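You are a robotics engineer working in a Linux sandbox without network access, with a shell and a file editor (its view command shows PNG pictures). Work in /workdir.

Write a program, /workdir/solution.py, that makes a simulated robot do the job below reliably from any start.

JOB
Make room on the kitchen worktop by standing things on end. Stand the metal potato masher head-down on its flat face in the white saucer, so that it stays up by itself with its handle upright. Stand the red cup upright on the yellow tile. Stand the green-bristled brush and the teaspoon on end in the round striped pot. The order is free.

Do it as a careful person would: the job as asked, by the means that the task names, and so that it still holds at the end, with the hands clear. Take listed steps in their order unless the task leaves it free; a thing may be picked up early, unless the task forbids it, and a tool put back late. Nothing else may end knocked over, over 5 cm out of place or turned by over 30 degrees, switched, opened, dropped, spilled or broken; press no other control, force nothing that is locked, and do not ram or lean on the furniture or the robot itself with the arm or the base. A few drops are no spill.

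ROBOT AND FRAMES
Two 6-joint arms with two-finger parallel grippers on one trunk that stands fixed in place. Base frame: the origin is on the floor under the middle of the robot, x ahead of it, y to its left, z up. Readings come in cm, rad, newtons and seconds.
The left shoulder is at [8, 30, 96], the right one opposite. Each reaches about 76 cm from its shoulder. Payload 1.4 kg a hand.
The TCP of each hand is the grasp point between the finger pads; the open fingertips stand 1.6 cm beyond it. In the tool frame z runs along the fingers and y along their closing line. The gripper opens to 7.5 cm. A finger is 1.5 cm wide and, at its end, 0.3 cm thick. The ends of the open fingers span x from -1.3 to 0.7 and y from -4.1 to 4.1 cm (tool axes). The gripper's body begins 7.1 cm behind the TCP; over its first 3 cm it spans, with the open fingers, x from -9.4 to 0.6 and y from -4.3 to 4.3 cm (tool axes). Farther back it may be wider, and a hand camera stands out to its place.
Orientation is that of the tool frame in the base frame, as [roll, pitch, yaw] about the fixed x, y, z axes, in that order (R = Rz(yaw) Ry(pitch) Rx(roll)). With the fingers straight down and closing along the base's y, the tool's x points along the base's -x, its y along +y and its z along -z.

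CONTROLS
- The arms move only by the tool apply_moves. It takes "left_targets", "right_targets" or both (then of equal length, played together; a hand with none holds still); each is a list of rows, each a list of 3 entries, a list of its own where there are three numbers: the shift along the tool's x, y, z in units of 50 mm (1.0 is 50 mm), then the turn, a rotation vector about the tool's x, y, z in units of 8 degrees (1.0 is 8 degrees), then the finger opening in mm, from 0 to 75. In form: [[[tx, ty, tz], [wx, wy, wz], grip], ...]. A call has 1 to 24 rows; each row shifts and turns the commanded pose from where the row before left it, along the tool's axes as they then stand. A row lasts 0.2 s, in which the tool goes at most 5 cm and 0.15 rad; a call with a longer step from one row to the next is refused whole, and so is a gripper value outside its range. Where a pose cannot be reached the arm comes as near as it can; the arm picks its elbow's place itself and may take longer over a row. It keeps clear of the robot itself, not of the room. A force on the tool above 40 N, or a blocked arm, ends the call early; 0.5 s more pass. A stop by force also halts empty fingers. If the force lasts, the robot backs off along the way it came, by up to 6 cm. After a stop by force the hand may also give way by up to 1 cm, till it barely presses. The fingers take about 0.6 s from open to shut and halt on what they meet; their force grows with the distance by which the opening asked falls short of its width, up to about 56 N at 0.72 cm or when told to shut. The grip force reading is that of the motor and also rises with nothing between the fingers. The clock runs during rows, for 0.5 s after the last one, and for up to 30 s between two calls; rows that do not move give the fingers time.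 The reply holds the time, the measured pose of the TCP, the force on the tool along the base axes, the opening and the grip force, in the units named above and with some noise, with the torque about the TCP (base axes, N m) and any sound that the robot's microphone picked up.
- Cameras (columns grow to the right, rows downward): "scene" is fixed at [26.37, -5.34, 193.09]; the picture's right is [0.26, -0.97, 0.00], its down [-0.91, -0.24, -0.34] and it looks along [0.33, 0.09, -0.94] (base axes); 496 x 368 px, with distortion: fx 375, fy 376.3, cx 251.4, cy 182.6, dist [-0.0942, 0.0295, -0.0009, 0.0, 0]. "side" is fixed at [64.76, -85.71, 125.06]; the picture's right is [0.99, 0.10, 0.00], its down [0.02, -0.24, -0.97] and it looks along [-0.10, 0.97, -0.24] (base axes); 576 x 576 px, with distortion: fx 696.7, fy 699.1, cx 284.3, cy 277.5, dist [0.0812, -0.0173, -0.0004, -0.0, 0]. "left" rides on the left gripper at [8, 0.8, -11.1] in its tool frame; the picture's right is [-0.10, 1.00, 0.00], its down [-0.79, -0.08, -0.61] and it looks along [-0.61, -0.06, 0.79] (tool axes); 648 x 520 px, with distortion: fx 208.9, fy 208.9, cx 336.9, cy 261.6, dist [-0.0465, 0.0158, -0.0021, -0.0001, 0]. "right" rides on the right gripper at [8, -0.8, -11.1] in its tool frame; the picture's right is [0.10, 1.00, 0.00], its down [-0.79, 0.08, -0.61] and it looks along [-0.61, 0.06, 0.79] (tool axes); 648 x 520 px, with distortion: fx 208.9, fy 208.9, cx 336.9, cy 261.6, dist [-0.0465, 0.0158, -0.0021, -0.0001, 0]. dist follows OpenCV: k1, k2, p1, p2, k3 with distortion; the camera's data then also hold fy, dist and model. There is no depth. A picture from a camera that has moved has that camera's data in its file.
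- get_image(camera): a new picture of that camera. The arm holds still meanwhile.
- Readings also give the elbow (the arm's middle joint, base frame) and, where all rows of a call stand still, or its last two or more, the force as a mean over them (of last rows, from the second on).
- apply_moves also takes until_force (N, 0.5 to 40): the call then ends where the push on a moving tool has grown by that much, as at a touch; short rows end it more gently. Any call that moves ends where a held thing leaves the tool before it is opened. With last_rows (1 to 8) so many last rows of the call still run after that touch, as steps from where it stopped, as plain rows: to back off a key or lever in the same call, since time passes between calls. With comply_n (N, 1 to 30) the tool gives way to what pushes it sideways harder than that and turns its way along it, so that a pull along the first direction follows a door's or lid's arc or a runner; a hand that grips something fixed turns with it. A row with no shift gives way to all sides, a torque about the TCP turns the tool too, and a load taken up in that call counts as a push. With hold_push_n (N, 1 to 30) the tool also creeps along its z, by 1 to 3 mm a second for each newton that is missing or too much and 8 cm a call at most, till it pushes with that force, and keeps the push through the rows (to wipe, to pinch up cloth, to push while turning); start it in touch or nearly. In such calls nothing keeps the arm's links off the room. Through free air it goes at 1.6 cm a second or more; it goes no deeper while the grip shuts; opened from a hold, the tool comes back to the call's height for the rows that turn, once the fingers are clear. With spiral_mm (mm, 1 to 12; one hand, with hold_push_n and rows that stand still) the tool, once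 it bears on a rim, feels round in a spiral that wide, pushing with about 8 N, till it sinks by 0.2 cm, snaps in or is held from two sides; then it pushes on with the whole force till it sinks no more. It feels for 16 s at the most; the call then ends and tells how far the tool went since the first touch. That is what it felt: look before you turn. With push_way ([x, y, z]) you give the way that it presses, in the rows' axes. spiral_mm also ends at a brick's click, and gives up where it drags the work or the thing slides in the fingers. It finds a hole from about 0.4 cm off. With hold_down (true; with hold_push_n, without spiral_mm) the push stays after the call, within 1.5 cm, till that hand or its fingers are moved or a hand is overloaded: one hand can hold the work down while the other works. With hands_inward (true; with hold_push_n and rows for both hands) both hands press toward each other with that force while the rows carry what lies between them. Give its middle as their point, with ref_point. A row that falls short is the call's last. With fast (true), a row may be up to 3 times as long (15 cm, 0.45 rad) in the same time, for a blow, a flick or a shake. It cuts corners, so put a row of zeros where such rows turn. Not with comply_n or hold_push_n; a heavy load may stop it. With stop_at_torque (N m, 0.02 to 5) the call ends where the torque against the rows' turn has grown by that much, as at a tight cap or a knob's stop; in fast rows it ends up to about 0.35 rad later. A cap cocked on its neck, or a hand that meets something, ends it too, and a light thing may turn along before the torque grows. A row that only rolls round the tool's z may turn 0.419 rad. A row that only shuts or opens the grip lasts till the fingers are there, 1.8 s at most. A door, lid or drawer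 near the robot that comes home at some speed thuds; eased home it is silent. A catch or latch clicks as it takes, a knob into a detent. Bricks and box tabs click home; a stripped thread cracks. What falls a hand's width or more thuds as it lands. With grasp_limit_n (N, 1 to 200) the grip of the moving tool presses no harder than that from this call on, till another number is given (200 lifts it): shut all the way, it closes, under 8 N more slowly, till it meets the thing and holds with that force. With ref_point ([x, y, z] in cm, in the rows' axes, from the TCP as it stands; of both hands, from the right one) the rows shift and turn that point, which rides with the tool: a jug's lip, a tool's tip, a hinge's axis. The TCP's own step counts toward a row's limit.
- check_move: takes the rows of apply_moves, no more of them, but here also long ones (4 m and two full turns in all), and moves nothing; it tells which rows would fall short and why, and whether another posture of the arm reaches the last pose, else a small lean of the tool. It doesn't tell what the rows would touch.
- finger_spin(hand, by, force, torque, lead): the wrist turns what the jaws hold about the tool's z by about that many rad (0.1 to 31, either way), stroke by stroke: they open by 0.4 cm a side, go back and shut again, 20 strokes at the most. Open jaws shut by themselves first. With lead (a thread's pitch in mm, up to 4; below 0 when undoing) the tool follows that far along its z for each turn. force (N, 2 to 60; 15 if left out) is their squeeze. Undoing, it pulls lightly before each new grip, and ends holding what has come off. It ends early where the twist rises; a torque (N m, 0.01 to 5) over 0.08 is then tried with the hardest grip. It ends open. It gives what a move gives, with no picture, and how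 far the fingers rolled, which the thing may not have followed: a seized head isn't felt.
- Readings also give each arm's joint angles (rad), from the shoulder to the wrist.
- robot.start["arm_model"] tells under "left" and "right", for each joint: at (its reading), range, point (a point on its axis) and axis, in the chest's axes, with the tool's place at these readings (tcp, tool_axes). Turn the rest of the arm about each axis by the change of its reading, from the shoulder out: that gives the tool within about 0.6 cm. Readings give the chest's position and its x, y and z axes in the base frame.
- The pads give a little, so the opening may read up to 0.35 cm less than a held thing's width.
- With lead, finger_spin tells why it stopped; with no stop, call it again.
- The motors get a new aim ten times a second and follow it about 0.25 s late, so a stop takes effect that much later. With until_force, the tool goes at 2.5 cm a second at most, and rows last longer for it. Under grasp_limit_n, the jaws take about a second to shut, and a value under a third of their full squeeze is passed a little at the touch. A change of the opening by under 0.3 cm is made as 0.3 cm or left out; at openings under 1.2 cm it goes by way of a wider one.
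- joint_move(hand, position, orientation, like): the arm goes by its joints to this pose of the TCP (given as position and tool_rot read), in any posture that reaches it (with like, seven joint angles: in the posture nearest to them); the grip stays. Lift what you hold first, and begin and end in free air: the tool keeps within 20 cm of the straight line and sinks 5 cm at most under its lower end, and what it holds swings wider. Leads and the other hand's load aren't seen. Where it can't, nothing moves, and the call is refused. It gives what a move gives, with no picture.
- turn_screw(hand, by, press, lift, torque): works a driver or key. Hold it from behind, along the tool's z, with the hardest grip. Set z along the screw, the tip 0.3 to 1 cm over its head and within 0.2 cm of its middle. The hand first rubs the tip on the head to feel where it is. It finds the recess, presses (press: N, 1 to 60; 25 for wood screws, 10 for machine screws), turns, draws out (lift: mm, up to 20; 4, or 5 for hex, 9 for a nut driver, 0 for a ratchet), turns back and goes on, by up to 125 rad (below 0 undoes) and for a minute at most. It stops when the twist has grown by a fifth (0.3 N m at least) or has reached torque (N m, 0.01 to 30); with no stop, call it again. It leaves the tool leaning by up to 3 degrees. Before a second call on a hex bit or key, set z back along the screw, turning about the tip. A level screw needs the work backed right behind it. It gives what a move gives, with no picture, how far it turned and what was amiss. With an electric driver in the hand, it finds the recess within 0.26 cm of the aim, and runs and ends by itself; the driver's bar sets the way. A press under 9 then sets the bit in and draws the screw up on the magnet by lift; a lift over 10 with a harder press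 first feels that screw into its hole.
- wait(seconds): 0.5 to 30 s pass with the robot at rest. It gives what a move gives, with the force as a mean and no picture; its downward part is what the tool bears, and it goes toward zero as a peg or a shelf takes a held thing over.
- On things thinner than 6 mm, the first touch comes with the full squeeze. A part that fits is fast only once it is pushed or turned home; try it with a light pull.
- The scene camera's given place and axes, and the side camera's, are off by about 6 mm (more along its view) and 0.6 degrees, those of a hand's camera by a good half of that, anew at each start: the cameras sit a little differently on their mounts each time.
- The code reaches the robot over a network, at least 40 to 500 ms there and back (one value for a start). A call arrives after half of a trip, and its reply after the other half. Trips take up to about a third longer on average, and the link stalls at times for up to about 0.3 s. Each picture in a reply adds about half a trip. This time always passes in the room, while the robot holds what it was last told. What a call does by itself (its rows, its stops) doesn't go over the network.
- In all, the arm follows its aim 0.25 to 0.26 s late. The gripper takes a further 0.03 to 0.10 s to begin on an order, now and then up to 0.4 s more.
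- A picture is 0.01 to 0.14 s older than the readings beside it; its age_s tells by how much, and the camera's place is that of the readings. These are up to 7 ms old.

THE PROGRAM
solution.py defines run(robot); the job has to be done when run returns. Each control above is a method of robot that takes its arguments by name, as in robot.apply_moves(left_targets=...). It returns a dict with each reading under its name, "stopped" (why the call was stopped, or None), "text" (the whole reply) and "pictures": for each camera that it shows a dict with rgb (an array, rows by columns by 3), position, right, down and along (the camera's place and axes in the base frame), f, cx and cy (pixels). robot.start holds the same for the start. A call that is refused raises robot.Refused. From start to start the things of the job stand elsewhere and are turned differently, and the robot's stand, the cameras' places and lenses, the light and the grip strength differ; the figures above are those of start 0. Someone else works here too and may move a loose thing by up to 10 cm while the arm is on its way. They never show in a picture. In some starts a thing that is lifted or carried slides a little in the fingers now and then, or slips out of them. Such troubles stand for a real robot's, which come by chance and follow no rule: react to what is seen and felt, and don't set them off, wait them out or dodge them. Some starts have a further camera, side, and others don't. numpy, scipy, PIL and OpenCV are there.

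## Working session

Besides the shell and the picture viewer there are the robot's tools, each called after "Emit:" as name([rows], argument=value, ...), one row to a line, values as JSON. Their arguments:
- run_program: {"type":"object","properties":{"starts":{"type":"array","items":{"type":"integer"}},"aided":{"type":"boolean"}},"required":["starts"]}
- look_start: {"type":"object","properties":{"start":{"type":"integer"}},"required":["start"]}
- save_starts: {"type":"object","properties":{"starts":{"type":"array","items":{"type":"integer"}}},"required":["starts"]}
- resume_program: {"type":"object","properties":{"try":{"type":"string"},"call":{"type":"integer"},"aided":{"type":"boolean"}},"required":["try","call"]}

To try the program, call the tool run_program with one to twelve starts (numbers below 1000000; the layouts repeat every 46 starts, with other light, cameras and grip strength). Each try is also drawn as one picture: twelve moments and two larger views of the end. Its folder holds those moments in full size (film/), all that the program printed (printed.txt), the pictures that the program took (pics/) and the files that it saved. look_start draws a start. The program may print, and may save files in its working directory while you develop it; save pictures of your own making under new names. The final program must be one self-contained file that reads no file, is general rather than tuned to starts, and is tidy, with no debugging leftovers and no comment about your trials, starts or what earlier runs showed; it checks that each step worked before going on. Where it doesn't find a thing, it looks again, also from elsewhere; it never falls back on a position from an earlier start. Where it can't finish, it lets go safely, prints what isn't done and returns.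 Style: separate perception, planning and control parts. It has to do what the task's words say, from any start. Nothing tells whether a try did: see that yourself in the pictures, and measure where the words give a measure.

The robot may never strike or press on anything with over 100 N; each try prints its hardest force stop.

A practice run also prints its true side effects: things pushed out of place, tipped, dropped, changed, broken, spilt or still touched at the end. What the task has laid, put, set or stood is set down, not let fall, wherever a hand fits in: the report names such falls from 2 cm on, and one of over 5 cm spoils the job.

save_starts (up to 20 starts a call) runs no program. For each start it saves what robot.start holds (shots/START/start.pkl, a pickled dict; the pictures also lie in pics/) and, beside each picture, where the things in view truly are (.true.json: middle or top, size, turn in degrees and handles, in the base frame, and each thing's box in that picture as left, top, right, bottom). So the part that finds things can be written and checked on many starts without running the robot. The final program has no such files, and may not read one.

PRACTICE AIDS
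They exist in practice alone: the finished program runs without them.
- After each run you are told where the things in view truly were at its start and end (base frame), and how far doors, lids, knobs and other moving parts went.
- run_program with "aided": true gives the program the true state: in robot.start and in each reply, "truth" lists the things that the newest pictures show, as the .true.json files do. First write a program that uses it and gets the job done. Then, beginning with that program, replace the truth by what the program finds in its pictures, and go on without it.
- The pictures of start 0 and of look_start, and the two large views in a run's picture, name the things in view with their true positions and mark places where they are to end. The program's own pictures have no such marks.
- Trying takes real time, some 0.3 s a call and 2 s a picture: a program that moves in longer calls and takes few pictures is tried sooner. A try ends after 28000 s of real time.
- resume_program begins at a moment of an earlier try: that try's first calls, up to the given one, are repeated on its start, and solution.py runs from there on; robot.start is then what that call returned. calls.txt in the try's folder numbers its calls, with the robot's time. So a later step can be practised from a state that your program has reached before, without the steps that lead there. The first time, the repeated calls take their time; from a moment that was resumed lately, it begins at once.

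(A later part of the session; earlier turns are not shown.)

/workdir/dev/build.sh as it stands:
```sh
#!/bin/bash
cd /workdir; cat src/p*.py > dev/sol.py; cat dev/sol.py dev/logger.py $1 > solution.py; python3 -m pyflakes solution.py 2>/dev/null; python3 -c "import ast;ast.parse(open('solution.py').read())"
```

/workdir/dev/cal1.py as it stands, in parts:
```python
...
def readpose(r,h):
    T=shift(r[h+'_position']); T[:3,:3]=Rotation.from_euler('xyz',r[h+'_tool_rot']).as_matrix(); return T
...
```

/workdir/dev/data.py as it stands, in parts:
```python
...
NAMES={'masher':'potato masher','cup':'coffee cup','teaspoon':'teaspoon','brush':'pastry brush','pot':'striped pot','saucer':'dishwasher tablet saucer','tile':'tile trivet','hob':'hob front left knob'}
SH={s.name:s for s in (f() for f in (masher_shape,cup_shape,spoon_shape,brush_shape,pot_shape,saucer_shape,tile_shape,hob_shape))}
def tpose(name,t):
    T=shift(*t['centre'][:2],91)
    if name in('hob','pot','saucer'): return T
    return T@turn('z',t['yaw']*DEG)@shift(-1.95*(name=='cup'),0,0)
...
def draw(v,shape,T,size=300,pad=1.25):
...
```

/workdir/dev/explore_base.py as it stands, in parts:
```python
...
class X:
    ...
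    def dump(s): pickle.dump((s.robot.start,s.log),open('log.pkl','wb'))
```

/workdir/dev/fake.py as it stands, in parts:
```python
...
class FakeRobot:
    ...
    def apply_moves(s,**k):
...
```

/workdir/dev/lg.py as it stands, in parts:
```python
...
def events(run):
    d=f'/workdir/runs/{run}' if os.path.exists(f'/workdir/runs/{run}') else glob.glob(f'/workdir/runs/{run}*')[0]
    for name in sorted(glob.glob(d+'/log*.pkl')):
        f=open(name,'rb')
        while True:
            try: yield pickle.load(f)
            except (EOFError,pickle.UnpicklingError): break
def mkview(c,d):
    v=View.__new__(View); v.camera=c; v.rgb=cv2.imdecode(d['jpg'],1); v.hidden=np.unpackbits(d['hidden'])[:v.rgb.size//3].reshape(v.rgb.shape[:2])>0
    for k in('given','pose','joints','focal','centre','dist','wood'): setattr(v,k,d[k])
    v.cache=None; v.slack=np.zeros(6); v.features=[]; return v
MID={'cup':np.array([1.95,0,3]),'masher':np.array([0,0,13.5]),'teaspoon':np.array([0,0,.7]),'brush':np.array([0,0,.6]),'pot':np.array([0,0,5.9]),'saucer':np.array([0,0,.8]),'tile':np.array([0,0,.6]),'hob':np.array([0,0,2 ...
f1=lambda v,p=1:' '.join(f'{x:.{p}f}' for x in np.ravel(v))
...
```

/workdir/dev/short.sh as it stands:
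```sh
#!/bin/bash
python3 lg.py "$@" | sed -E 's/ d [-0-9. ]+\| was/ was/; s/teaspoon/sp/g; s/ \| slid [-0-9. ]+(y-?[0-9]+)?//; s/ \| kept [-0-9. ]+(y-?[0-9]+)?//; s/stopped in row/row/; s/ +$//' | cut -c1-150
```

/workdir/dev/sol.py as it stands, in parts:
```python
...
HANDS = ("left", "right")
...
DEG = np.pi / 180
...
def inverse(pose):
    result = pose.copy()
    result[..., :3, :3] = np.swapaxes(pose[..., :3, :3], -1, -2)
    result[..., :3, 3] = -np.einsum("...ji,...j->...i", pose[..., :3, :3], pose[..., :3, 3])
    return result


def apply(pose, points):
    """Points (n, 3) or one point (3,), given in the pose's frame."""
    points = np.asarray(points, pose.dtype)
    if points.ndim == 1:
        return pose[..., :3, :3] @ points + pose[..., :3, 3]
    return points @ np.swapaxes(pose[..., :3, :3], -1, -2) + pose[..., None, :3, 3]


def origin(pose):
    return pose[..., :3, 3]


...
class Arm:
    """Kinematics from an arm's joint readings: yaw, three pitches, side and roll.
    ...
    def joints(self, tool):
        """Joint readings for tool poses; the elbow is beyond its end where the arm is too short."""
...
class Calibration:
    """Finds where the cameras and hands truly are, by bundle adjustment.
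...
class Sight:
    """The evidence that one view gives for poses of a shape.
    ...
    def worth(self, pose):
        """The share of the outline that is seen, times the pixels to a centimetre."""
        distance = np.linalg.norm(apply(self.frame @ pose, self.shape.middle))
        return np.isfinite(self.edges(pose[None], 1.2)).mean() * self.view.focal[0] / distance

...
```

```bash
cd /workdir/dev; export OMP_NUM_THREADS=1 OPENBLAS_NUM_THREADS=1; head -40 lg.py; python3 mt.py 013_start184 013_start185 013_start191 013_start195 013_start206 013_start228 2>&1 | cut -c1-700; for r in 014_start232 014_start251 014_start258 014_start259 014_start263 014_start271; do echo $r; python3 - <<E
from lg import *
for kind,cpu,a in events("$r"):
    if kind=='move': t=a[3]['time']
    if kind=='follow' and a[0]=='saucer': sa=a[1]
    if kind=='search' and a[0]=='saucer': sa=a[1]
    if kind=='lean': print('  ',round(t),f1(a[0][:2]/DEG),'foot-saucer',f1(origin(a[1])-origin(sa)), 'yaw',round(np.arctan2(a[1][1,0],a[1][0,0])/DEG))
E
done
```

```text
from data import *
def events(run):
    d=f'/workdir/runs/{run}' if os.path.exists(f'/workdir/runs/{run}') else glob.glob(f'/workdir/runs/{run}*')[0]
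    for name in sorted(glob.glob(d+'/log*.pkl')):
        f=open(name,'rb')
        while True:
            try: yield pickle.load(f)
            except (EOFError,pickle.UnpicklingError): break
def mkview(c,d):
    v=View.__new__(View); v.camera=c; v.rgb=cv2.imdecode(d['jpg'],1); v.hidden=np.unpackbits(d['hidden'])[:v.rgb.size//3].reshape(v.rgb.shape[:2])>0
    for k in('given','pose','joints','focal','centre','dist','wood'): setattr(v,k,d[k])
    v.cache=None; v.slack=np.zeros(6); v.features=[]; return v
MID={'cup':np.array([1.95,0,3]),'masher':np.array([0,0,13.5]),'teaspoon':np.array([0,0,.7]),'brush':np.array([0,0,.6]),'pot':np.array([0,0,5.9]),'saucer':np.array([0,0,.8]),'tile':np.array([0,0,.6]),'hob':np.array([0,0,2])}
f1=lambda v,p=1:' '.join(f'{x:.{p}f}' for x in np.ravel(v))
def timeline(run,what='mpsfg',t0=0,t1=1e9):
    T={}; t=0; call=0; npic=-1; last={}; A={h:Arm(h) for h in HANDS}; arms=dict(A)
    for kind,cpu,a in events(run):
        o=None
        def err(name,P):
            if NAMES[name] not in T: return '@'+f1(apply(P,MID[name]))+f' y{np.arctan2(P[1,0],P[0,0])/DEG:.0f}'
            e=T[NAMES[name]]; return f1(apply(P,MID[name])-e['centre'])+(f" y{(np.arctan2(P[1,0],P[0,0])/DEG-e['yaw']+180)%360-180:.0f}" if name not in('pot','saucer','hob') else '')
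        if kind=='move':
            h,aim,g,r=a; t=r['time']; call+=1; P=readpose(r,h); last[h]=P; tw=unscrew(inverse(P)@aim); Q=arms[h].tool(A[h].joints(P))
            if 'm' in what: o=f"#{call} {h[0]} {f1(origin(Q))} lag {f1(origin(aim)-origin(P))} {f1(tw[3:]/DEG)} g{g:.0f}/{r[h+'_grip_width']} F{f1(r[h+'_force'],0)} {r['stopped'] or ''}"
        elif kind=='cal': arms={h:Arm(h,a[0][Calibration.SPAN[h]][:12]) for h in HANDS}
        elif kind=='picture':
            npic+=1; call+=1; ch=''
            for e in a[2] or []:
                if e['name'] in NAMES.values() and 'centre' in e:
                    if e['name'] in T and np.abs(np.subtract(T[e['name']]['centre'],e['centre'])).max()>.25: ch+=f" {e['name'][-6:]}->{f1(e['centre'])} y{e['yaw']:.0f}"
                    T[e['name']]=e
            if 'p' in what or ch and 'c' in what: o=f"pic{npic} {a[0]}{ch}"
        elif kind in('search','follow'):
            if kind[0] in what: o=f"{kind} {a[0]} err {err(a[0],a[1])} q {f1(a[2:4],2)}"
        elif kind=='grasp':
            if 'g' in what: o=f"grasp {a[0]} err {err(a[0],a[1])} q {f1(a[2:4],2)} d {f1(a[4][:3])} {f1(a[4][3:]/DEG,0)} | was {err(a[0],a[5])} | kept {err(a[0],a[6])} | slid {err(a[0],a[7])} sc {f1(a[8:10])} tilt {np.arccos(abs(a[1][2,2 if a[0] in ('cup','masher') else 0]))/DEG:.0f}/{T.get(NAMES[a[0]],{}).get('tilt',0):.0f}"
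        elif kind=='mosaic': o=f"mosaic {[err('teaspoon',p) for p in a[0]]} {f1(a[1],2)}" if 's' in what else None
        elif kind=='plan': H=a[2]; o=f"PLAN {a[0]} {a[1]} cost {H['cost']:.1f} {'berth' if a[3] else 'layby'} tcp {f1(origin(H['tools']))} z {f1(H['tools'][:3,2],2)}"
        elif kind=='gripped': o=f"GRIPPED {a[0]} w{a[2]} err {err(a[0],a[3]@a[4])}"
        elif kind=='release': o=f"RELEASE {a[0]} at {f1(origin(a[1]))}"
013_start184  [t138 est 2 1 true tilt 0.0 mid-saucer 0.3 -0.4 believed foot 0.3 -0.5 0.5] END 0 0.3 -0.4
013_start185  [t127 est -0 -1 true tilt 0.0 mid-saucer 0.3 -0.3 believed foot 0.7 -0.4 1.0] END 0 0.3 -0.3
013_start191  [t138 est 0 -0 true tilt 0.0 mid-saucer -0.1 -0.4 believed foot 0.5 -0.1 0.9] END 0 -0.1 -0.4
013_start195  [t141 est 0 0 true tilt 0.0 mid-saucer -0.3 -0.5 believed foot 0.3 -0.3 0.9] END 0 -0.3 -0.5
013_start206  [t132 est 1 1 true tilt 0.0 mid-saucer 0.0 -0.4 believed foot 0.3 -0.2 0.5] END 0 0.0 -0.4
013_start228  [t142 est 1 -1 true tilt 0.0 mid-saucer -0.1 -0.6 believed foot 0.2 -0.3 0.2] END 0 -0.1 -0.6
{'name': 'potato masher', 'centre': [74.9, 12.4, 105.0], 'size': [6.6, 3.5, 27.0], 'yaw': -5.0, 'tilt': 0, 'foot_top_z': [91.5, 118.5]}
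014_start232
   155 1.7 5.5 foot-saucer 0.1 -0.2 0.5 yaw 174
   172 1.4 6.5 foot-saucer 0.6 0.2 0.4 yaw 173
   190 -4.1 -2.2 foot-saucer 1.1 0.8 0.1 yaw 171
014_start251
   128 1.3 0.4 foot-saucer -0.1 -0.5 0.6 yaw -4
014_start258
   137 0.9 -0.2 foot-saucer 0.1 -0.1 0.4 yaw -5
014_start259
   127 6.0 -0.6 foot-saucer -0.7 -0.4 0.5 yaw -3
   143 -3.1 -0.8 foot-saucer 0.3 -0.4 0.3 yaw -7
014_start263
   139 0.6 -0.4 foot-saucer -0.1 -0.1 0.3 yaw -8
014_start271
   133 4.8 -0.3 foot-saucer 0.2 -0.3 0.2 yaw -3
   150 -0.4 6.8 foot-saucer 0.8 -0.6 0.5 yaw -6
   160 -2.3 0.3 foot-saucer 0.6 -0.1 0.4 yaw -7
```

```bash
cd /workdir/dev; export OMP_NUM_THREADS=1 OPENBLAS_NUM_THREADS=1; cat > mc2.py <<'E'
from lg import *
for run in sys.argv[1:]:
    T={};held=None;sa=None;grasp=None;o='';on=False;prev=None
    for kind,cpu,a in events(run):
        if kind=='move':
            last={h:readpose(a[3],h) for h in HANDS}; t=a[3]['time']
            if on and grasp is not None and a[0]==held and a[2]>0:
                tool=arms[held].tool(Arm(held).joints(last[held])); prevtool=arms[held].tool(Arm(held).joints(prev[held]))
                P=prevtool@grasp
                o+=f" | down {f1(origin(P)-origin(sa),2)} lean {f1(P[:2,2]/DEG)} opened d{f1(origin(tool)-origin(prevtool),2)}"; on=False
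            prev=last
        if kind=='cal': arms={h:Arm(h,a[0][Calibration.SPAN[h]][:12]) for h in HANDS}
        if kind=='gripped' and a[0]=='masher' and not o: held=a[1]; on=True
        if kind=='picture':
            for e in a[2] or []:
                if 'centre' in e: T[e['name']]=e
        if kind in('follow','search') and a[0]=='saucer': sa=a[1]
        if kind=='grasp' and a[0]=='masher' and on:
            tool=arms[held].tool(Arm(held).joints(last[held])); grasp=inverse(tool)@a[1]
            o=f"{held[0]} gz {origin(inverse(grasp))[2]:.0f} yaw {np.arctan2(a[1][1,0],a[1][0,0])/DEG:.0f}"
            if T: o+=f" e_saucer {f1((origin(sa)-T[NAMES['saucer']]['centre'])[:2],2)} e_mid {f1(apply(a[1],MID['masher'])-T[NAMES['masher']]['centre'],2)} tilt {T[NAMES['masher']].get('tilt',0):.0f}"
            o+=f" foot {f1((origin(a[1])-origin(sa))[:2],2)} lean {f1(a[1][:2,2]/DEG)}"
        if kind=='lean' and 'LEAN' not in o:
            o+=f" LEAN {f1(np.ravel(a[0])[:2]/DEG)}"
            if T: m=T[NAMES['masher']]; o+=f" true {f1(np.subtract(m['centre'],T[NAMES['saucer']]['centre'])[:2])} t{m.get('tilt',0):.0f}"
    print(run[-3:],o)
E
python3 mc2.py $(ls ../runs | grep -E '^01[234]_') 2>&1 | cut -c1-260
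```

```text
114 l gz 17 yaw -6 e_saucer -0.15 -0.28 e_mid 0.23 -0.13 -0.14 tilt 1 foot -0.10 0.52 lean -0.1 -2.0 | down 0.53 -0.13 0.32 lean -0.7 0.1 opened d-0.03 0.09 -0.25 LEAN -0.6 -1.7 true 0.3 -0.5 t0
115 l gz 20 yaw 175 e_saucer -0.31 -0.10 e_mid 0.23 0.22 -0.33 tilt 1 foot 0.12 0.30 lean -0.3 -0.3 | down 0.08 -0.14 0.47 lean -0.5 0.2 opened d0.06 -0.00 0.36 LEAN -2.3 -9.0 true 0.5 -0.5 t4
136 l gz 15 yaw -12 e_saucer -0.06 -0.02 e_mid 0.34 0.33 0.13 tilt 2 foot 0.14 -0.03 lean 0.3 -0.1 | down 0.17 0.00 0.74 lean -0.9 0.3 opened d0.04 0.00 0.34 LEAN -1.3 1.4 true 0.1 -0.1 t0
t92 l gz 16 yaw 175 e_saucer -0.14 -0.36 e_mid 0.18 -0.07 -0.44 tilt 1 foot -0.13 -0.01 lean 0.2 -0.4 | down 0.03 -0.08 0.37 lean -0.4 0.2 opened d0.09 0.06 0.33 LEAN -1.3 -0.4 true -0.1 -0.2 t0
t93 l gz 20 yaw -4 e_saucer -0.66 -0.07 e_mid -0.32 0.11 -0.27 tilt 1 foot -0.14 -0.22 lean -0.1 0.4 | down -0.07 0.02 0.13 lean -0.0 -0.1 opened d0.04 0.05 0.58 LEAN -1.4 -0.3 true -0.2 -0.3 t0
t99 l gz 20 yaw 168 e_saucer -0.21 0.04 e_mid 0.00 0.36 -0.23 tilt 1 foot 0.08 0.27 lean 0.1 -0.7 | down -0.04 0.03 0.34 lean -0.3 0.2 opened d-0.04 -0.05 0.80 LEAN -1.8 0.5 true -0.2 -0.2 t0
184 l gz 20 yaw -11 e_saucer -0.22 -0.35 e_mid 0.14 0.04 -0.05 tilt 1 foot -0.24 0.03 lean 0.9 -0.2 | down 0.17 -0.05 0.59 lean -0.5 0.1 opened d-0.00 -0.01 0.42 LEAN 1.5 1.3 true 0.3 -0.4 t0
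185 l gz 20 yaw -4 e_saucer 0.05 -0.41 e_mid 0.06 -0.08 0.03 tilt 0 foot 0.05 0.02 lean 0.7 0.1 | down 0.21 0.01 0.98 lean -1.1 0.2 opened d0.03 -0.02 0.45 LEAN -0.2 -1.3 true 0.3 -0.3 t0
191 l gz 16 yaw -7 e_saucer 0.02 -0.05 e_mid 0.28 0.25 -0.28 tilt 2 foot 0.17 0.45 lean -0.5 -2.3 | down 0.12 0.02 0.88 lean -0.7 0.4 opened d0.05 -0.01 0.50 LEAN 0.3 -0.2 true -0.1 -0.4 t0
195 l gz 16 yaw 174 e_saucer -0.24 -0.16 e_mid 0.12 0.24 -0.11 tilt 2 foot 0.17 0.07 lean -0.1 -1.1 | down 0.09 0.01 0.84 lean -0.8 0.1 opened d0.11 -0.03 0.53 LEAN 0.1 0.3 true -0.3 -0.5 t0
206 l gz 16 yaw 175 e_saucer -0.36 -0.04 e_mid 0.02 0.18 -0.13 tilt 1 foot 0.06 0.23 lean 0.1 -0.9 | down 0.18 0.01 0.34 lean -0.4 -0.1 opened d0.09 -0.08 0.63 LEAN 1.2 0.7 true 0.0 -0.4 t0
228 l gz 16 yaw -7 e_saucer -0.23 -0.10 e_mid 0.07 0.16 -0.29 tilt 1 foot -0.13 0.23 lean -0.3 -0.7 | down 0.05 -0.06 0.33 lean -0.2 0.1 opened d0.06 0.02 0.40 LEAN 1.3 -1.1 true -0.1 -0.6 t0
232 l gz 21 yaw 175 foot -0.34 -0.13 lean 0.1 0.2 | down 0.06 0.04 0.18 lean 0.1 -0.2 opened d0.00 0.03 0.44 LEAN 1.7 5.5
251 l gz 16 yaw -7 foot -0.00 0.53 lean 0.0 -2.2 | down 0.04 -0.03 -0.03 lean -0.2 -0.1 opened d0.00 0.04 0.59 LEAN 1.3 0.4
258 l gz 21 yaw -5 foot -0.11 0.16 lean 0.4 -0.7 | down -0.00 -0.06 0.53 lean -0.2 0.1 opened d-0.01 0.00 0.76 LEAN 0.9 -0.2
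259 l gz 21 yaw -5 foot 0.34 0.49 lean -0.6 -1.3 | down -0.09 -0.08 0.68 lean -0.1 0.1 opened d-0.01 -0.06 -0.38 LEAN 6.0 -0.6
263 l gz 16 yaw -5 foot 0.15 0.44 lean -0.0 -2.6 | down 0.00 0.08 0.24 lean -0.1 -0.2 opened d0.07 0.03 0.91 LEAN 0.6 -0.4
271 l gz 20 yaw -4 foot -0.27 0.15 lean 0.6 -0.6 | down 0.16 -0.23 0.96 lean -0.8 0.5 opened d0.03 0.15 0.41 LEAN 4.8 -0.3
```

```bash
cd /workdir/runs; head -3 014_start232/calls.txt | cut -c1-200; awk '{print}' 014_start232/calls.txt | sed -n '105,135p' | cut -c1-170; cd ../dev; ./short.sh 014_start232 mg 140 200
```

```text
1 2.0 s apply_moves
2 4.9 s apply_moves
3 6.8 s apply_moves
105 211.7 s get_image
106 216.1 s apply_moves
107 220.2 s apply_moves
108 221.9 s apply_moves
109 222.2 s get_image
110 223.0 s get_image
111 226.8 s apply_moves
112 227.2 s get_image
113 231.5 s apply_moves
114 231.9 s get_image
115 236.6 s apply_moves
116 237.0 s get_image
117 241.0 s apply_moves
118 241.4 s get_image
119 245.7 s apply_moves
120 249.3 s apply_moves
121 249.8 s get_image
122 250.4 s get_image
123 253.0 s apply_moves
124 253.4 s get_image
125 255.9 s apply_moves
126 257.4 s apply_moves
127 261.7 s apply_moves
128 264.0 s apply_moves
129 265.7 s apply_moves
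130 268.9 s apply_moves
131 269.2 s get_image
132 270.1 s get_image
133 271.9 s apply_moves
134 273.4 s apply_moves
135 274.8 s apply_movesbash: ./short.sh: Permission denied
```

```bash
cd /workdir/dev; export OMP_NUM_THREADS=1 OPENBLAS_NUM_THREADS=1; bash short.sh 014_start232 mg 140 200; sed -n '66,100p' ../runs/014_start232/calls.txt | tr '\n' ';' | sed 's/apply_moves/m/g; s/get_image/I/g'
```

```text
140 #64 l 74.3 23.3 117.6 lag -0.5 0.4 2.1 -0.1 -2.7 -0.3 g0/0.43 F2 -1 -2
142 #65 l 74.3 23.3 117.7 lag -0.7 0.3 2.6 -0.2 -3.1 -0.2 g0/0.43 F5 -1 -1
144 #66 l 74.0 23.4 114.6 lag -0.4 0.2 2.2 -0.2 -3.0 -0.0 g0/0.43 F9 -1 2
146 #67 l 74.1 23.4 114.5 lag 0.1 0.1 0.9 -0.1 -1.9 0.0 g0/0.43 F-12 0 -4
146 grasp masher err @74.3 23.0 107.5 y175 q 1.10 0.29 was @74.4 23.1 107.3 y177 | kept @74.4 23.1 107.3 y177 | slid @74.3 23.0 107.5 y175 sc 23.3 27.
149 #70 l 74.4 23.4 114.3 lag 0.1 0.2 0.9 0.3 -2.0 0.3 g0/0.43 F-8 0 -3
150 #71 l 74.3 23.4 114.2 lag 0.2 0.3 0.3 0.1 -1.2 0.2 g0/0.43 F1 -0 1
152 #72 l 74.5 23.4 111.8 lag 0.1 0.3 -0.1 -0.1 -1.0 -0.1 g0/0.43 F-1 -0 0
155 #73 l 74.5 23.4 112.2 lag 0.1 0.3 -0.6 -0.1 0.4 -0.1 g50/5.04 F-2 0 0
155 LEAN 1.7 5.5 foot 74.7 22.9 91.5
158 #76 l 74.8 23.4 112.7 lag 0.2 0.2 -0.8 0.1 0.8 -0.2 g50/5.04 F-8 0 -2
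160 #77 l 75.0 23.4 111.9 lag 0.1 0.2 -0.8 0.2 0.8 -0.1 g50/5.04 F-3 0 0
163 #78 l 75.1 23.5 111.6 lag 0.1 0.2 -0.6 -0.2 0.5 -0.1 g0/0.43 F-6 2 -1
165 #79 l 74.9 23.9 112.0 lag -0.4 0.2 2.5 0.1 -2.8 -0.3 g0/0.43 F5 -1 -2
167 #80 l 74.8 23.9 113.5 lag -0.4 0.2 2.9 0.0 -3.8 -0.2 g0/0.43 F-0 -0 -5
169 #81 l 74.7 23.8 111.8 lag -0.1 0.3 1.2 -0.1 -1.6 -0.2 g0/0.43 F-4 2 -1
172 #82 l 74.7 23.9 111.8 lag -0.1 0.2 1.2 -0.1 -1.6 -0.2 g50/5.05 F-1 0 -0
172 LEAN 1.4 6.5 foot 75.2 23.2 91.4
175 #85 l 75.3 23.9 113.1 lag 0.2 0.1 -0.7 -0.0 0.5 -0.2 g50/5.05 F-8 1 -2
177 #86 l 75.4 23.8 111.4 lag 0.2 0.1 -1.2 0.1 1.2 -0.1 g50/5.05 F1 -1 1
180 #87 l 75.4 23.8 110.9 lag 0.1 0.1 -0.7 0.2 0.6 -0.1 g0/0.43 F-3 1 -0
182 #88 l 75.4 24.2 111.9 lag -0.3 0.3 2.4 0.4 -3.0 -0.1 g0/0.43 F-0 -1 -3
184 #89 l 75.4 24.3 112.9 lag -0.5 0.3 2.2 0.2 -3.1 -0.1 g0/0.43 F11 -3 0
186 #90 l 75.2 24.3 111.1 lag -0.3 0.4 1.4 -0.2 -1.8 -0.1 g0/0.43 F8 -1 1
190 #91 l 75.2 24.2 111.0 lag -0.3 0.5 1.5 -0.3 -2.0 -0.2 g50/5.04 F1 -0 0
190 LEAN -4.1 -2.2 foot 75.7 23.8 91.1
193 #94 l 74.3 24.5 111.4 lag -0.4 0.3 0.8 -0.2 -1.0 -0.2 g50/5.04 F9 -1 1
194 #95 l 74.2 24.3 110.6 lag -0.1 0.0 -0.1 0.2 0.4 -0.2 g50/5.04 F5 -1 1
198 #96 l 74.1 24.3 110.4 lag -0.1 0.1 0.1 0.1 0.1 -0.2 g0/0.43 F3 0 0
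200 #97 l 74.9 23.8 112.0 lag 0.1 0.2 0.7 0.4 -1.1 -0.1 g0/0.43 F-8 1 -3
66 144.1 s m;67 145.9 s m;68 146.2 s I;69 146.8 s I;70 149.0 s m;71 150.4 s m;72 152.3 s m;73 155.0 s m;74 155.4 s I;75 156.1 s I;76 158.4 s m;77 159.8 s m;78 163.1 s m;79 165.2 s m;80 166.9 s m;81 168.9 s m;82 172.2 s m;83 172.6 s I;84 173.2 s I;85 175.3 s m;86 177.0 s m;87 180.3 s m;88 182.4 s m;89 183.9 s m;90 185.8 s m;91 189.7 s m;92 190.1 s I;93 190.7 s I;94 192.8 s m;95 194.5 s m;96 197.8 s m;97 199.8 s m;98 201.3 s m;99 202.8 s m;100 204.7 s m;
```

```bash
cd /workdir; cp -r src src_014; cat > solution.py <<'E'
def run(robot):
    z=[0,0,0]
    def show(n,cam='left'):
        for _ in range(n):
            r=robot.get_image(camera=cam)
            T={e['name']:e for e in r.get('truth') or []}
            m=T.get('potato masher'); s=[e for k,e in T.items() if 'saucer' in k]
            print(m and (m['centre'],m.get('tilt'),m['yaw']), s and s[0]['centre'])
    show(1,'right')
    robot.apply_moves(left_targets=[[z,z,g] for g in (12,18,24,30,36,42,50,50)])
    show(8,'right')
    robot.wait(seconds=3)
    show(3,'right')
    robot.apply_moves(left_targets=[[z,z,g] for g in (55,60,65,70,75,75)])
    print('open')
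    show(5,'right')
E
```

```text
(no output)
```

Emit:
resume_program(try="014_start232", call=72, aided=true)

```text
start 232: the program ran to its end; ended at 171 s after 20 calls; force stops 0; side effects: none; picture: runs/015_start232/film.png
truly, at the start (base frame, cm): potato masher middle [62.0, 2.2, 104.5], turned 0.0 degrees; dishwasher tablet saucer middle [75.0, 23.0, 91.8], turned -90.0 degrees; coffee cup middle [55.5, -22.8, 94.0], turned 91.0 degrees; tile trivet middle [70.3, -13.4, 91.6], turned 144.0 degrees; pastry brush middle [50.9, 29.6, 91.6], turned 13.0 degrees; striped pot middle [47.8, -1.6, 96.9], turned -90.0 degrees; teaspoon middle [53.8, 12.2, 91.7], turned -27.0 degrees; oven temperature dial middle [34.5, 47.1, 80.6], turned to 0.0 degrees (shut 0.0, open 260.0); dishwasher power button middle [38.0, 13.9, 77.1], slid to -0.0 (shut 0.0, open 0.2); hob front left knob middle [50.3, 39.6, 93.0], turned to 0.0 degrees (shut 0.0, open 160.0); dishwasher program dial middle [37.1, 7.9, 77.7], turned to 0.0 degrees (shut 0.0, open 240.0); hob back left knob middle [62.3, 39.6, 93.0], turned to 0.0 degrees (shut 0.0, open 160.0); hob back right knob middle [74.3, 39.6, 93.0], turned to 0.0 degrees (shut 0.0, open 160.0)
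truly, at the end (base frame, cm): potato masher middle [75.2, 23.6, 105.1], turned -6.0 degrees; dishwasher tablet saucer middle [75.0, 23.0, 91.8], turned -90.0 degrees; coffee cup middle [55.5, -22.8, 94.0], turned 91.0 degrees; tile trivet middle [70.3, -13.4, 91.6], turned 144.0 degrees; pastry brush middle [50.9, 29.6, 91.6], turned 13.0 degrees; striped pot middle [47.8, -1.6, 96.9], turned -90.0 degrees; teaspoon middle [53.8, 12.2, 91.7], turned -27.0 degrees; magnet middle [68.0, 5.3, 136.0], turned 90.0 degrees; lid middle [91.0, 20.4, 108.8], turned -93.0 degrees; spice jar middle [91.7, 23.3, 118.7], turned -95.0 degrees; spice jar middle [91.6, 18.1, 118.7], turned -90.0 degrees; lid middle [91.0, 29.6, 105.8], turned -88.0 degrees; spice jar middle [91.6, 28.5, 118.7], turned -90.0 degrees; spice jar middle [91.4, 33.5, 118.7], turned -92.0 degrees; lid middle [91.0, 10.6, 108.6], turned -86.0 degrees; storage tin middle [91.0, 20.4, 99.8], turned -93.0 degrees
truly, parts that move: oven temperature dial turns from 0 (shut) to 260 (open) degrees: 0 at the start, 0 to 0 on the way, 0 at the end; dishwasher power button slides from 0 (shut) to 2 (open) mm: -0 at the start, -0 to -0 on the way, -0 at the end; hob front left knob turns from 0 (shut) to 160 (open) degrees: 0 at the start, 0 to 0 on the way, 0 at the end; dishwasher program dial turns from 0 (shut) to 240 (open) degrees: 0 at the start, 0 to 0 on the way, 0 at the end; hob back left knob turns from 0 (shut) to 160 (open) degrees: 0 at the start, 0 to 0 on the way, 0 at the end; hob back right knob turns from 0 (shut) to 160 (open) degrees: 0 at the start, 0 to 0 on the way, 0 at the end; kettle lid turns from 0 (shut) to 82 (open) degrees: -0 at the start, -0 to -0 on the way, -0 at the end;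 kettle switch turns from 0 (shut) to 14 (open) degrees: 0 at the start, 0 to 0 on the way, 0 at the end
([74.9, 22.7, 105.3], 3, -5.0) [75.0, 23.0, 91.8]
([75.2, 23.6, 105.1], 7, -6.0) [75.0, 23.0, 91.8]
([75.2, 23.6, 105.1], 7, -6.0) [75.0, 23.0, 91.8]
([75.2, 23.6, 105.1], 7, -6.0) [75.0, 23.0, 91.8]
([75.2, 23.6, 105.1], 7, -6.0) [75.0, 23.0, 91.8]
([75.2, 23.6, 105.1], 7, -6.0) [75.0, 23.0, 91.8]
([75.2, 23.6, 105.1], 7, -6.0) [75.0, 23.0, 91.8]
([75.2, 23.6, 105.1], 7, -6.0) [75.0, 23.0, 91.8]
([75.2, 23.6, 105.1], 7, -6.0) [75.0, 23.0, 91.8]
([75.2, 23.6, 105.1], 7, -6.0) [75.0, 23.0, 91.8]
([75.2, 23.6, 105.1], 7, -6.0) [75.0, 23.0, 91.8]
([75.2, 23.6, 105.1], 7, -6.0) [75.0, 23.0, 91.8]
open
([75.2, 23.6, 105.1], 7, -6.0) [75.0, 23.0, 91.8]
([75.2, 23.6, 105.1], 7, -6.0) [75.0, 23.0, 91.8]
([75.2, 23.6, 105.1], 7, -6.0) [75.0, 23.0, 91.8]
([75.2, 23.6, 105.1], 7, -6.0) [75.0, 23.0, 91.8]
([75.2, 23.6, 105.1], 7, -6.0) [75.0, 23.0, 91.8]
```

```bash
cd /workdir/dev; export OMP_NUM_THREADS=1 OPENBLAS_NUM_THREADS=1; bash build.sh; cat data.py; sed -n 1,108p ../src/p2_shapes.py
```

```text
from cal1 import *
NAMES={'masher':'potato masher','cup':'coffee cup','teaspoon':'teaspoon','brush':'pastry brush','pot':'striped pot','saucer':'dishwasher tablet saucer','tile':'tile trivet','hob':'hob front left knob'}
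SH={s.name:s for s in (f() for f in (masher_shape,cup_shape,spoon_shape,brush_shape,pot_shape,saucer_shape,tile_shape,hob_shape))}
def tpose(name,t):
    T=shift(*t['centre'][:2],91)
    if name in('hob','pot','saucer'): return T
    return T@turn('z',t['yaw']*DEG)@shift(-1.95*(name=='cup'),0,0)
RUNS=('006_start9','006_start10','005_start7','005_start13','005_start3')
def oldrun(run):
    C=pickle.load(open(f'../runs/{run}/cal.pkl','rb')); n=int(run.split('start')[1])
    for v in C.views:
        v.cache=None
        v.hidden[:]=False
        if v.camera in HANDS:
            v.hide_blocks([apply(inverse(C.mount(v.camera)),b) for b in Body.blocks(7.5)])
            v.hide_balls(Body.centres(C.arms[v.camera].links(v.joints),7.5)[Body.LINKS],Body.RADII[Body.LINKS])
        v.balance(np.array([5,.17,.25],np.float32))
        v.true={k:tpose(k,t) for k in NAMES for t in (v.truth or []) if t['name']==NAMES[k]}
    return C
def draw(v,shape,T,size=300,pad=1.25):
    loc=inverse(v.pose)@T; c=origin(inverse(loc)); P,Tn,A,B,N=shape.edges.transpose(1,0,2); ray=P-c
    n=np.cross(Tn,ray); d=np.linalg.norm(n,axis=1); n=n/d[:,None]; ext=np.hypot((A*n).sum(1),(B*n).sum(1)); ext=ext/np.sqrt(np.maximum(1-(ext/d)**2,.1))
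    vis=(N*ray).sum(1)<=0; uv=v.pixels(apply(loc,P+n*ext[:,None]))[vis]
    lo,hi=uv.min(0),uv.max(0); s=size/max((hi-lo).max()*pad,20); m=(lo+hi)/2
    M=np.array([[s,0,size/2-s*m[0]],[0,s,size/2-s*m[1]]],float)
    rgb=np.where(v.hidden[...,None],v.rgb//2+np.array([0,0,60],np.uint8),v.rgb)
    im=cv2.warpAffine(rgb,M,(size,size),flags=cv2.INTER_CUBIC)
    for p in uv: cv2.circle(im,tuple(np.rint((M@np.r_[p,1])*16).astype(int).tolist()),18,(0,255,255),-1,cv2.LINE_AA,4)
    return np.ascontiguousarray(im[::-1,::-1]) if v.camera in HANDS else im
# ======================================================================
# Shapes of the things and of the robot
# ======================================================================

def line(*corners, step=1.0):
    """Points along a polyline and its direction there. Further columns are carried along."""
    corners = np.array(corners, float)
    runs = np.diff(corners[:, :3], axis=0)
    marks = np.r_[0, np.cumsum(np.linalg.norm(runs, axis=1))]
    count = max(1, round(marks[-1] / step))
    at = (np.arange(count) + 0.5) * marks[-1] / count
    points = np.stack([np.interp(at, marks, column) for column in corners.T], 1)
    return points, unit(runs[np.searchsorted(marks, at) - 1])


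def ring(radius, z, count, x=0.0):
    angles = 2 * np.pi * (np.arange(count) + 0.5) / count
    out = np.stack([np.cos(angles), np.sin(angles), 0 * angles], 1)
    return out * radius + [x, 0, z], np.cross(UP, out)


def box(x, y, z, step):
    """Outline of a level rectangle, counter-clockwise."""
    return line((x, y, z), (-x, y, z), (-x, -y, z), (x, -y, z), (x, y, z), step=step)


def facing(tangents, slope):
    """Outward normals of a level outline, raised by slope; zero where seen from all sides."""
    if slope is None:
        return 0 * tangents
    return np.cross(tangents, UP) * np.cos(slope * DEG) + UP * np.sin(slope * DEG)


def crease(curve, slope=None):
    """Edge probes on a sharp edge: point, tangent, two half axes (none) and normal."""
    points, tangents = curve
    return np.stack([points, tangents, 0 * points, 0 * points, facing(tangents, slope)], 1)


def rod(curve, thin, normal=0):
    """Edge probes on both outlines of a rod; its points carry half width and half thickness."""
    points, tangents = curve
    across = unit(np.cross(tangents, thin))
    axes = [across * points[:, 3:4], np.cross(across, tangents) * points[:, 4:5], 0 * across + normal]
    return np.concatenate([np.stack([points[:, :3], side * tangents] + axes, 1)
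                           for side in (1, -1)])


def spots(colour, *curves, slope=None, normal=0):
    """Colour probes: the colour's name, points and normals."""
    return (colour, np.concatenate([points[:, :3] for points, _ in curves]),
            facing(np.concatenate([tangents for _, tangents in curves]), slope) + normal)


def lathe(*profile):
    """Dense points on a body of revolution, from (radius, z) corners."""
    points = line(*[(r, 0, z) for r, z in profile], step=0.25)[0]
    return np.concatenate([ring(r, z, 4 + int(r * 25))[0] for r, _, z in points])


def strip(*corners, thin):
    """Dense points in a rod; its corners carry half width and half thickness."""
    points, tangents = line(*corners, step=0.2)
    across = unit(np.cross(tangents, thin))
    return np.concatenate([points[:, :3] + a * across * points[:, 3:4]
                           + b * np.cross(across, tangents) * points[:, 4:5]
                           for a in np.linspace(-1, 1, 1 + 2 * int(4 * points[:, 3].max() + 1))
                           for b in (-1, 1)])


class Shape:
    """A thing in its own frame, whose origin is where it rests on the worktop.

    edges and spots are probes to find it with, solid is a cloud of points that fills it,
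    and rests are the ways it can lie, the usual one first.
    """
    CELL, BORDER = 0.25, 5.0

    def __init__(self, name, edges, spots=(), solid=(), rests=(np.eye(4),)):
        self.name, self.spots, self.rests = name, spots, np.array(rests)
        self.edges = np.concatenate(edges).astype(np.float32)
        self.middle = (self.edges[:, 0].min(0) + self.edges[:, 0].max(0)) / 2
        if solid:
            cloud = np.concatenate(solid)
            self.corner = cloud.min(0) - self.BORDER
            cells = np.rint((cloud - self.corner) / self.CELL).astype(int)
            empty = np.ones(cells.max(0) + int(self.BORDER / self.CELL), bool)
            empty[tuple(cells.T)] = False
            self.distances = (ndimage.distance_transform_edt(empty) * self.CELL).astype(np.float32)
            self.hull = self._spread_out(cloud, 40)
            self.long_axis = np.eye(3)[np.ptp(cloud, axis=0).argmax()]

    @staticmethod
    def _spread_out(cloud, count):
        chosen, gaps = [], np.linalg.norm(cloud - cloud.mean(0), axis=1)
        for _ in range(count):
            chosen.append(cloud[gaps.argmax()])
            gaps = np.minimum(gaps if len(chosen) > 1 else np.inf,
                              np.linalg.norm(cloud - chosen[-1], axis=1))
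        return np.array(chosen)

    def distance(self, points):
        """Distance from the thing to points given in its frame."""
        cells = np.ascontiguousarray((points.reshape(-1, 3) - self.corner).T, np.float32) / self.CELL
        inside = np.clip(cells, 0, np.float32(self.distances.shape)[:, None] - 1)
        near = self.distances[tuple((inside + 0.5).astype(np.int32))]
        return (near + np.sqrt(np.sum((cells - inside) ** 2, 0)) * self.CELL).reshape(points.shape[:-1])
```

```bash
cd /workdir; cat src/p5*.py; ls runs/014_start271; grep -h "truly, at the end" -r runs/014_start2*/*.txt 2>/dev/null | cut -c1-150
```

```text
# ======================================================================
# Perception: fitting shapes to pictures
# ======================================================================

class Sight:
    """The evidence that one view gives for poses of a shape.

    The poses are given in a frame; screens are balls that hide what lies behind them.
    Edges that also show in a backdrop, a view from the same place, do not count.
    """

    GRAZING = 0.25

    def __init__(self, view, shape, frame=np.eye(4), screens=(), lying=True, backdrop=None):
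        self.view, self.shape = view, shape
        self.tones = view.tones() if backdrop is None else view.tones() - backdrop.tones()
        self.frame = inverse(view.pose) @ frame
        self.screens = [(apply(inverse(view.pose), centre).astype(np.float32), radius)
                        for centre, radius in screens]
        self.spots = [group for group in shape.spots if lying or group[0] != "wood"]

    def _open(self, points):
        """Whether the screens leave points in the camera's frame in sight."""
        return np.all([in_sight(points, *screen) for screen in self.screens], 0)

    def worth(self, pose):
        """The share of the outline that is seen, times the pixels to a centimetre."""
        distance = np.linalg.norm(apply(self.frame @ pose, self.shape.middle))
        return np.isfinite(self.edges(pose[None], 1.2)).mean() * self.view.focal[0] / distance

    def edges(self, poses, reach):
        """For each edge probe, by how much the contrast across it exceeds that along it.

        Pixels as far as reach to either side are compared. Unseen probes give nan.
        """
        local = (self.frame @ poses).astype(np.float32)
        points, tangents, wide, thick, normals = self.shape.edges.transpose(1, 0, 2)
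        rays = points - origin(inverse(local))[:, None]
        out = np.cross(tangents, rays)
        distance = np.sqrt(np.einsum("...i,...i", out, out)) + 1e-6
        extent = np.hypot(*(np.einsum("nmi,mi->nm", out, axis) for axis in (wide, thick))) / distance
        extent /= np.sqrt(np.maximum(1 - (extent / distance) ** 2, 0.2))
        least = (local[:, 2, :3] @ points.T + local[:, 2, 3:]) * (reach / self.view.focal[0])
        extent = np.where(extent > 0, np.maximum(extent, least), 0)
        outline = points + out * (extent / distance)[..., None]
        seen = apply(local, outline)
        uv = self.view.pixels(seen)
        along = reach * unit(self.view.pixels(apply(local, outline + 0.2 * tangents)) - uv)
        contrasts = []
        for step in (along[..., ::-1] * np.float32([1, -1]), along):
            change = sample(self.tones, uv + step) - sample(self.tones, uv - step)
            contrasts.append(1 / (1 + 4 * np.sqrt(change ** 2 @ np.float32([1, 4, 3]))))
        front = np.einsum("nmi,mi->nm", rays, normals) <= 0
        return np.where(front & self._open(seen), contrasts[1] - contrasts[0], np.nan)

    def colours(self, poses):
        """How many colour probes are seen, and how well all the colours agree, from 0 to 1."""
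        local = (self.frame @ poses).astype(np.float32)
        camera = origin(inverse(local))
        count, groups, agreement = (np.zeros(len(poses)) for _ in range(3))
        for colour, points, normals in self.spots:
            seen = apply(local, points)
            fit = self.view.colour(colour, self.view.pixels(seen))
            grazing = self.GRAZING * np.outer(*(np.linalg.norm(v, axis=1) for v in (camera, normals)))
            valid = camera @ normals.T - np.sum(points * normals, 1) >= grazing
            valid &= self._open(seen) & np.isfinite(fit)
            number = valid.sum(1)
            mean = np.where(valid, fit, 0).sum(1) / np.maximum(number, 1)
            agreement += np.log(0.05 + 0.95 * mean) * (number > 0)
            groups += number > 0
            count += number
        return count * (groups / max(len(self.spots), 1)), np.exp(agreement / np.maximum(groups, 1))


class Fit:
    """Searches for the pose with which a shape best explains some sights."""

    CHANCE_COLOUR, CHANCE_EDGE, NO_COLOUR, KEPT = 0.4, 0.1, 0.7, 12

    def __init__(self, sights):
        self.sights = sights
        self.random = np.random.default_rng(0)

    def focused(self, pose, count):
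        """A fit with those sights that show a pose best."""
        worths = np.array([sight.worth(pose) for sight in self.sights])
        return Fit([self.sights[n] for n in np.argsort(-worths)[:count] if worths[n] > 1])

    def score(self, poses, reach=None):
        """Evidence beyond chance, summed over the probes; without reach, of colours alone."""
        flat = poses.reshape(-1, 4, 4)
        total = np.zeros(len(flat))
        for sight, some in itertools.product(self.sights, batches(len(flat), 3000)):
            count, agreement = sight.colours(flat[some])
            total[some] += count * (agreement - self.CHANCE_COLOUR)
            if reach:
                total[some] += np.nansum(sight.edges(flat[some], reach) - self.CHANCE_EDGE, 1)
        return total.reshape(poses.shape[:-2])

    def quality(self, pose):
        """How many whole outlines the sights add up to, and how well they support a pose."""
        if not self.sights:
            return 0, 0
        edges = np.array([sight.edges(pose[None], 1.2)[0] for sight in self.sights])
        count, agreement = np.array([sight.colours(pose[None]) for sight in self.sights])[..., 0].T
        seen = np.isfinite(edges).sum()
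        colours = count @ agreement / count.sum() if count.any() else self.NO_COLOUR
        return seen / edges.shape[1], colours * np.nansum(edges) / max(seen, 1)

    def refine(self, pivot, tail, spread, reaches=(2, 1.5, 1.2, 1.2, 1.2), tries=48):
        """The best pose of the form pivot @ screw(twist) @ tail.

        A cross-entropy search for twists of about the given spread, one round for each reach.
        """
        best = np.zeros(6)
        steps = self.random.normal(size=(2 * tries, 6))
        for reach in reaches:
            steps[0] = 0
            twists = best + steps
            scores = self.score(pivot @ screw(twists * spread) @ tail, reach)
            scores -= 0.1 * np.sum(twists ** 2 * (spread > 0), -1)
            kept = twists[np.argsort(-scores)[:self.KEPT]]
            best = kept[0]
            steps = self.random.normal(size=(tries, self.KEPT)) @ (kept - best)
            steps *= self.random.uniform(0.3, 1.2, (tries, 1)) / np.sqrt(self.KEPT)
        return pivot @ screw(best * spread) @ tail

    def best_near(self, poses, spread, seeds=6):
        """The best pose near any of many guesses that lie close together."""
        found = np.array([self.refine(np.eye(4), poses[n], spread, (2, 1.5, 1.2, 1.2), 64)
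                          for n in np.argsort(-self.score(poses, 2))[:seeds]])
        return found[self.score(found, 1.2).argmax()]

    def search(self, pivots, tails, spread, seeds=5):
        """The best pose near any of many guesses, each a pivot with its tail."""
        poses = pivots @ tails
        chosen, scores = np.arange(len(poses)), 0
        for n, sight in enumerate(self.sights, 1):
            scores = scores + Fit([sight]).score(poses[chosen])
            order = np.argsort(-scores)[:max(len(poses) // (4 * n), 500)]
            chosen, scores = chosen[order], scores[order]
        chosen = chosen[:500]
        scores = self.score(poses[chosen], 3)
        marks = apply(poses[chosen], self.sights[0].shape.edges[::12, 0])
        found = []
        while len(found) < seeds and np.isfinite(scores).any():
            n = chosen[scores.argmax()]
            scores[np.linalg.norm(marks - marks[scores.argmax()], axis=-1).max(1) < 2.5] = -np.inf
            pose = self.focused(poses[n], 3).refine(pivots[n], tails[n], spread, (3, 2.5, 2, 1.5))
            found.append((self.score(pose, 1.5), pose, tails[n]))
        _, pose, tail = max(found, key=lambda entry: entry[0])
        return self.focused(pose, 5).refine(pose @ inverse(tail), tail, spread / 3)


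class Mosaic:
    """A view from above, merged from pictures, of what stands out from the wood around it.

    It finds a flat, shiny thing, which has no colour of its own.
    """

    CELL, REACH, HEIGHT = 0.25, 36, 0.8

    def __init__(self, views, low, high, blocks):
        x, y = np.meshgrid(*map(np.arange, low, high, [self.CELL] * 2), indexing="ij")
        self.places = np.stack([x, y, np.full(x.shape, WORKTOP + self.HEIGHT)], -1)
        total, weights = 0, 0.2
        for view in views:
            uv = view.project(self.places)
            flat = cv2.remap(view.rgb, uv, None, cv2.INTER_LINEAR, borderMode=cv2.BORDER_REPLICATE)
            odd = np.linalg.norm(np.log((flat + 20.0) / (cv2.medianBlur(flat, 25) + 20.0)), axis=2)
            ahead = [apply(inverse(view.pose), block) for block in blocks]
            covered = view.hidden | view.shadow(block for block in ahead if block[:, 2].min() > 1)
            rays = origin(view.pose) - self.places
            sharpness = view.focal[0] * rays[..., 2] / np.sum(rays ** 2, -1)
            weight = cv2.remap(np.uint8(~covered), uv, None, cv2.INTER_NEAREST)
            weight = weight * np.minimum(sharpness / 3, 1) ** 2
            total, weights = total + weight * np.clip(odd / 0.3 - 0.3, 0, 1), weights + weight
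        self.image = np.float32(total / weights)

    def _template(self, shape):
        """Weights that count for the shape's outline from above, and against a band around it."""
        steps = np.arange(-self.REACH, self.REACH + 1) * self.CELL
        points = np.stack(grid(steps, steps, np.arange(0.2, 1.2, 0.3)), 1)
        gaps = shape.distance(points).reshape(len(steps), len(steps), -1).min(-1)
        inside, band = gaps < 0.1, (gaps > 0.7) & (gaps < 1.8)
        return np.float32(inside / inside.sum() - 1.5 * band / band.sum())

    def matches(self, shape, count):
        """The level poses at which a shape fits best, and how well, up to 1."""
        template = self._template(shape)
        angles = np.arange(0, 360, 6.0)
        scores = np.array([cv2.filter2D(self.image, -1, cv2.warpAffine(
            template, cv2.getRotationMatrix2D((self.REACH, self.REACH), angle, 1), template.shape),
            borderType=cv2.BORDER_CONSTANT) for angle in angles])
        best = scores.max(0)
        peaks = np.argwhere(best == ndimage.maximum_filter(best, 9))
        rows, columns = peaks[np.argsort(-best[tuple(peaks.T)])[:count]].T
        headings = angles[scores[:, rows, columns].argmax(0)] * DEG
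        return (shift(self.places[rows, columns] - self.HEIGHT * UP) @ turn("z", headings),
                best[rows, columns])


calls.txt
film
film.png
log0.pkl
log1.pkl
pics
printed.txt
solution.py
```

```bash
cd /workdir/dev; export OMP_NUM_THREADS=1 OPENBLAS_NUM_THREADS=1; cat > sa.py <<'E'
from lg import *
out=[]
for run in sys.argv[1:]:
    T={};V=[];poses=None
    for kind,cpu,a in events(run):
        if kind=='picture':
            V.append((a[0],a[1]))
            for e in a[2] or []:
                if 'centre' in e: T[e['name']]=e
        if kind=='grasp' and a[0]=='masher': break
    P=tpose('saucer',T[NAMES['saucer']]); vs=[mkview(*v) for v in V]
    w=[Sight(v,SH['saucer']).worth(P) for v in vs]
    out.append((P,[V[n] for n in np.argsort(w)[::-1][:6]]))
    print(run,[(V[n][0][0],n,round(w[n],1)) for n in np.argsort(w)[::-1][:6]])
pickle.dump(out,open('sa.pkl','wb'))
rows=[np.hstack([draw(mkview(*v),SH['saucer'],P,260) for v in V[:5]]) for P,V in out[:3]]
cv2.imwrite('../view/a.png',np.vstack(rows)[...,::-1])
E
python3 sa.py $(ls ../runs | grep -E '^01[23]_') | cut -c1-200
```

```text
012_start114 [('l', np.int64(2), np.float64(4.2)), ('r', np.int64(17), np.float64(4.0)), ('r', np.int64(16), np.float64(4.0)), ('r', np.int64(11), np.float64(3.8)), ('r', np.int64(10), np.float64(3.7)
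012_start115 [('r', np.int64(17), np.float64(5.5)), ('r', np.int64(16), np.float64(5.5)), ('l', np.int64(2), np.float64(4.3)), ('r', np.int64(11), np.float64(3.8)), ('r', np.int64(10), np.float64(3.7)
012_start136 [('r', np.int64(17), np.float64(5.7)), ('r', np.int64(16), np.float64(5.7)), ('l', np.int64(6), np.float64(4.1)), ('l', np.int64(2), np.float64(4.0)), ('r', np.int64(10), np.float64(3.9))
012_start92 [('r', np.int64(17), np.float64(5.9)), ('r', np.int64(16), np.float64(5.9)), ('l', np.int64(6), np.float64(4.1)), ('l', np.int64(2), np.float64(4.0)), ('r', np.int64(10), np.float64(3.9)),
012_start93 [('r', np.int64(17), np.float64(5.3)), ('r', np.int64(16), np.float64(5.3)), ('l', np.int64(2), np.float64(4.3)), ('r', np.int64(11), np.float64(3.6)), ('r', np.int64(10), np.float64(3.6))
012_start99 [('r', np.int64(17), np.float64(5.6)), ('r', np.int64(16), np.float64(5.6)), ('l', np.int64(2), np.float64(4.1)), ('r', np.int64(11), np.float64(3.9)), ('r', np.int64(10), np.float64(3.8))
013_start184 [('r', np.int64(17), np.float64(5.7)), ('r', np.int64(16), np.float64(5.7)), ('l', np.int64(6), np.float64(4.1)), ('l', np.int64(2), np.float64(4.0)), ('r', np.int64(10), np.float64(4.0))
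013_start185 [('r', np.int64(17), np.float64(5.3)), ('r', np.int64(16), np.float64(5.3)), ('l', np.int64(2), np.float64(4.3)), ('r', np.int64(11), np.float64(3.6)), ('r', np.int64(10), np.float64(3.6)
013_start191 [('r', np.int64(16), np.float64(4.7)), ('r', np.int64(17), np.float64(4.7)), ('l', np.int64(2), np.float64(4.1)), ('r', np.int64(11), np.float64(3.9)), ('r', np.int64(10), np.float64(3.8)
013_start195 [('r', np.int64(17), np.float64(5.9)), ('r', np.int64(16), np.float64(5.9)), ('l', np.int64(2), np.float64(4.2)), ('r', np.int64(11), np.float64(3.7)), ('l', np.int64(3), np.float64(3.6))
013_start206 [('r', np.int64(17), np.float64(5.8)), ('r', np.int64(16), np.float64(5.8)), ('l', np.int64(2), np.float64(4.2)), ('r', np.int64(11), np.float64(3.8)), ('l', np.int64(3), np.float64(3.7))
013_start228 [('r', np.int64(17), np.float64(5.0)), ('r', np.int64(16), np.float64(5.0)), ('s', np.int64(14), np.float64(4.2)), ('s', np.int64(0), np.float64(4.2)), ('l', np.int64(6), np.float64(4.1))
```

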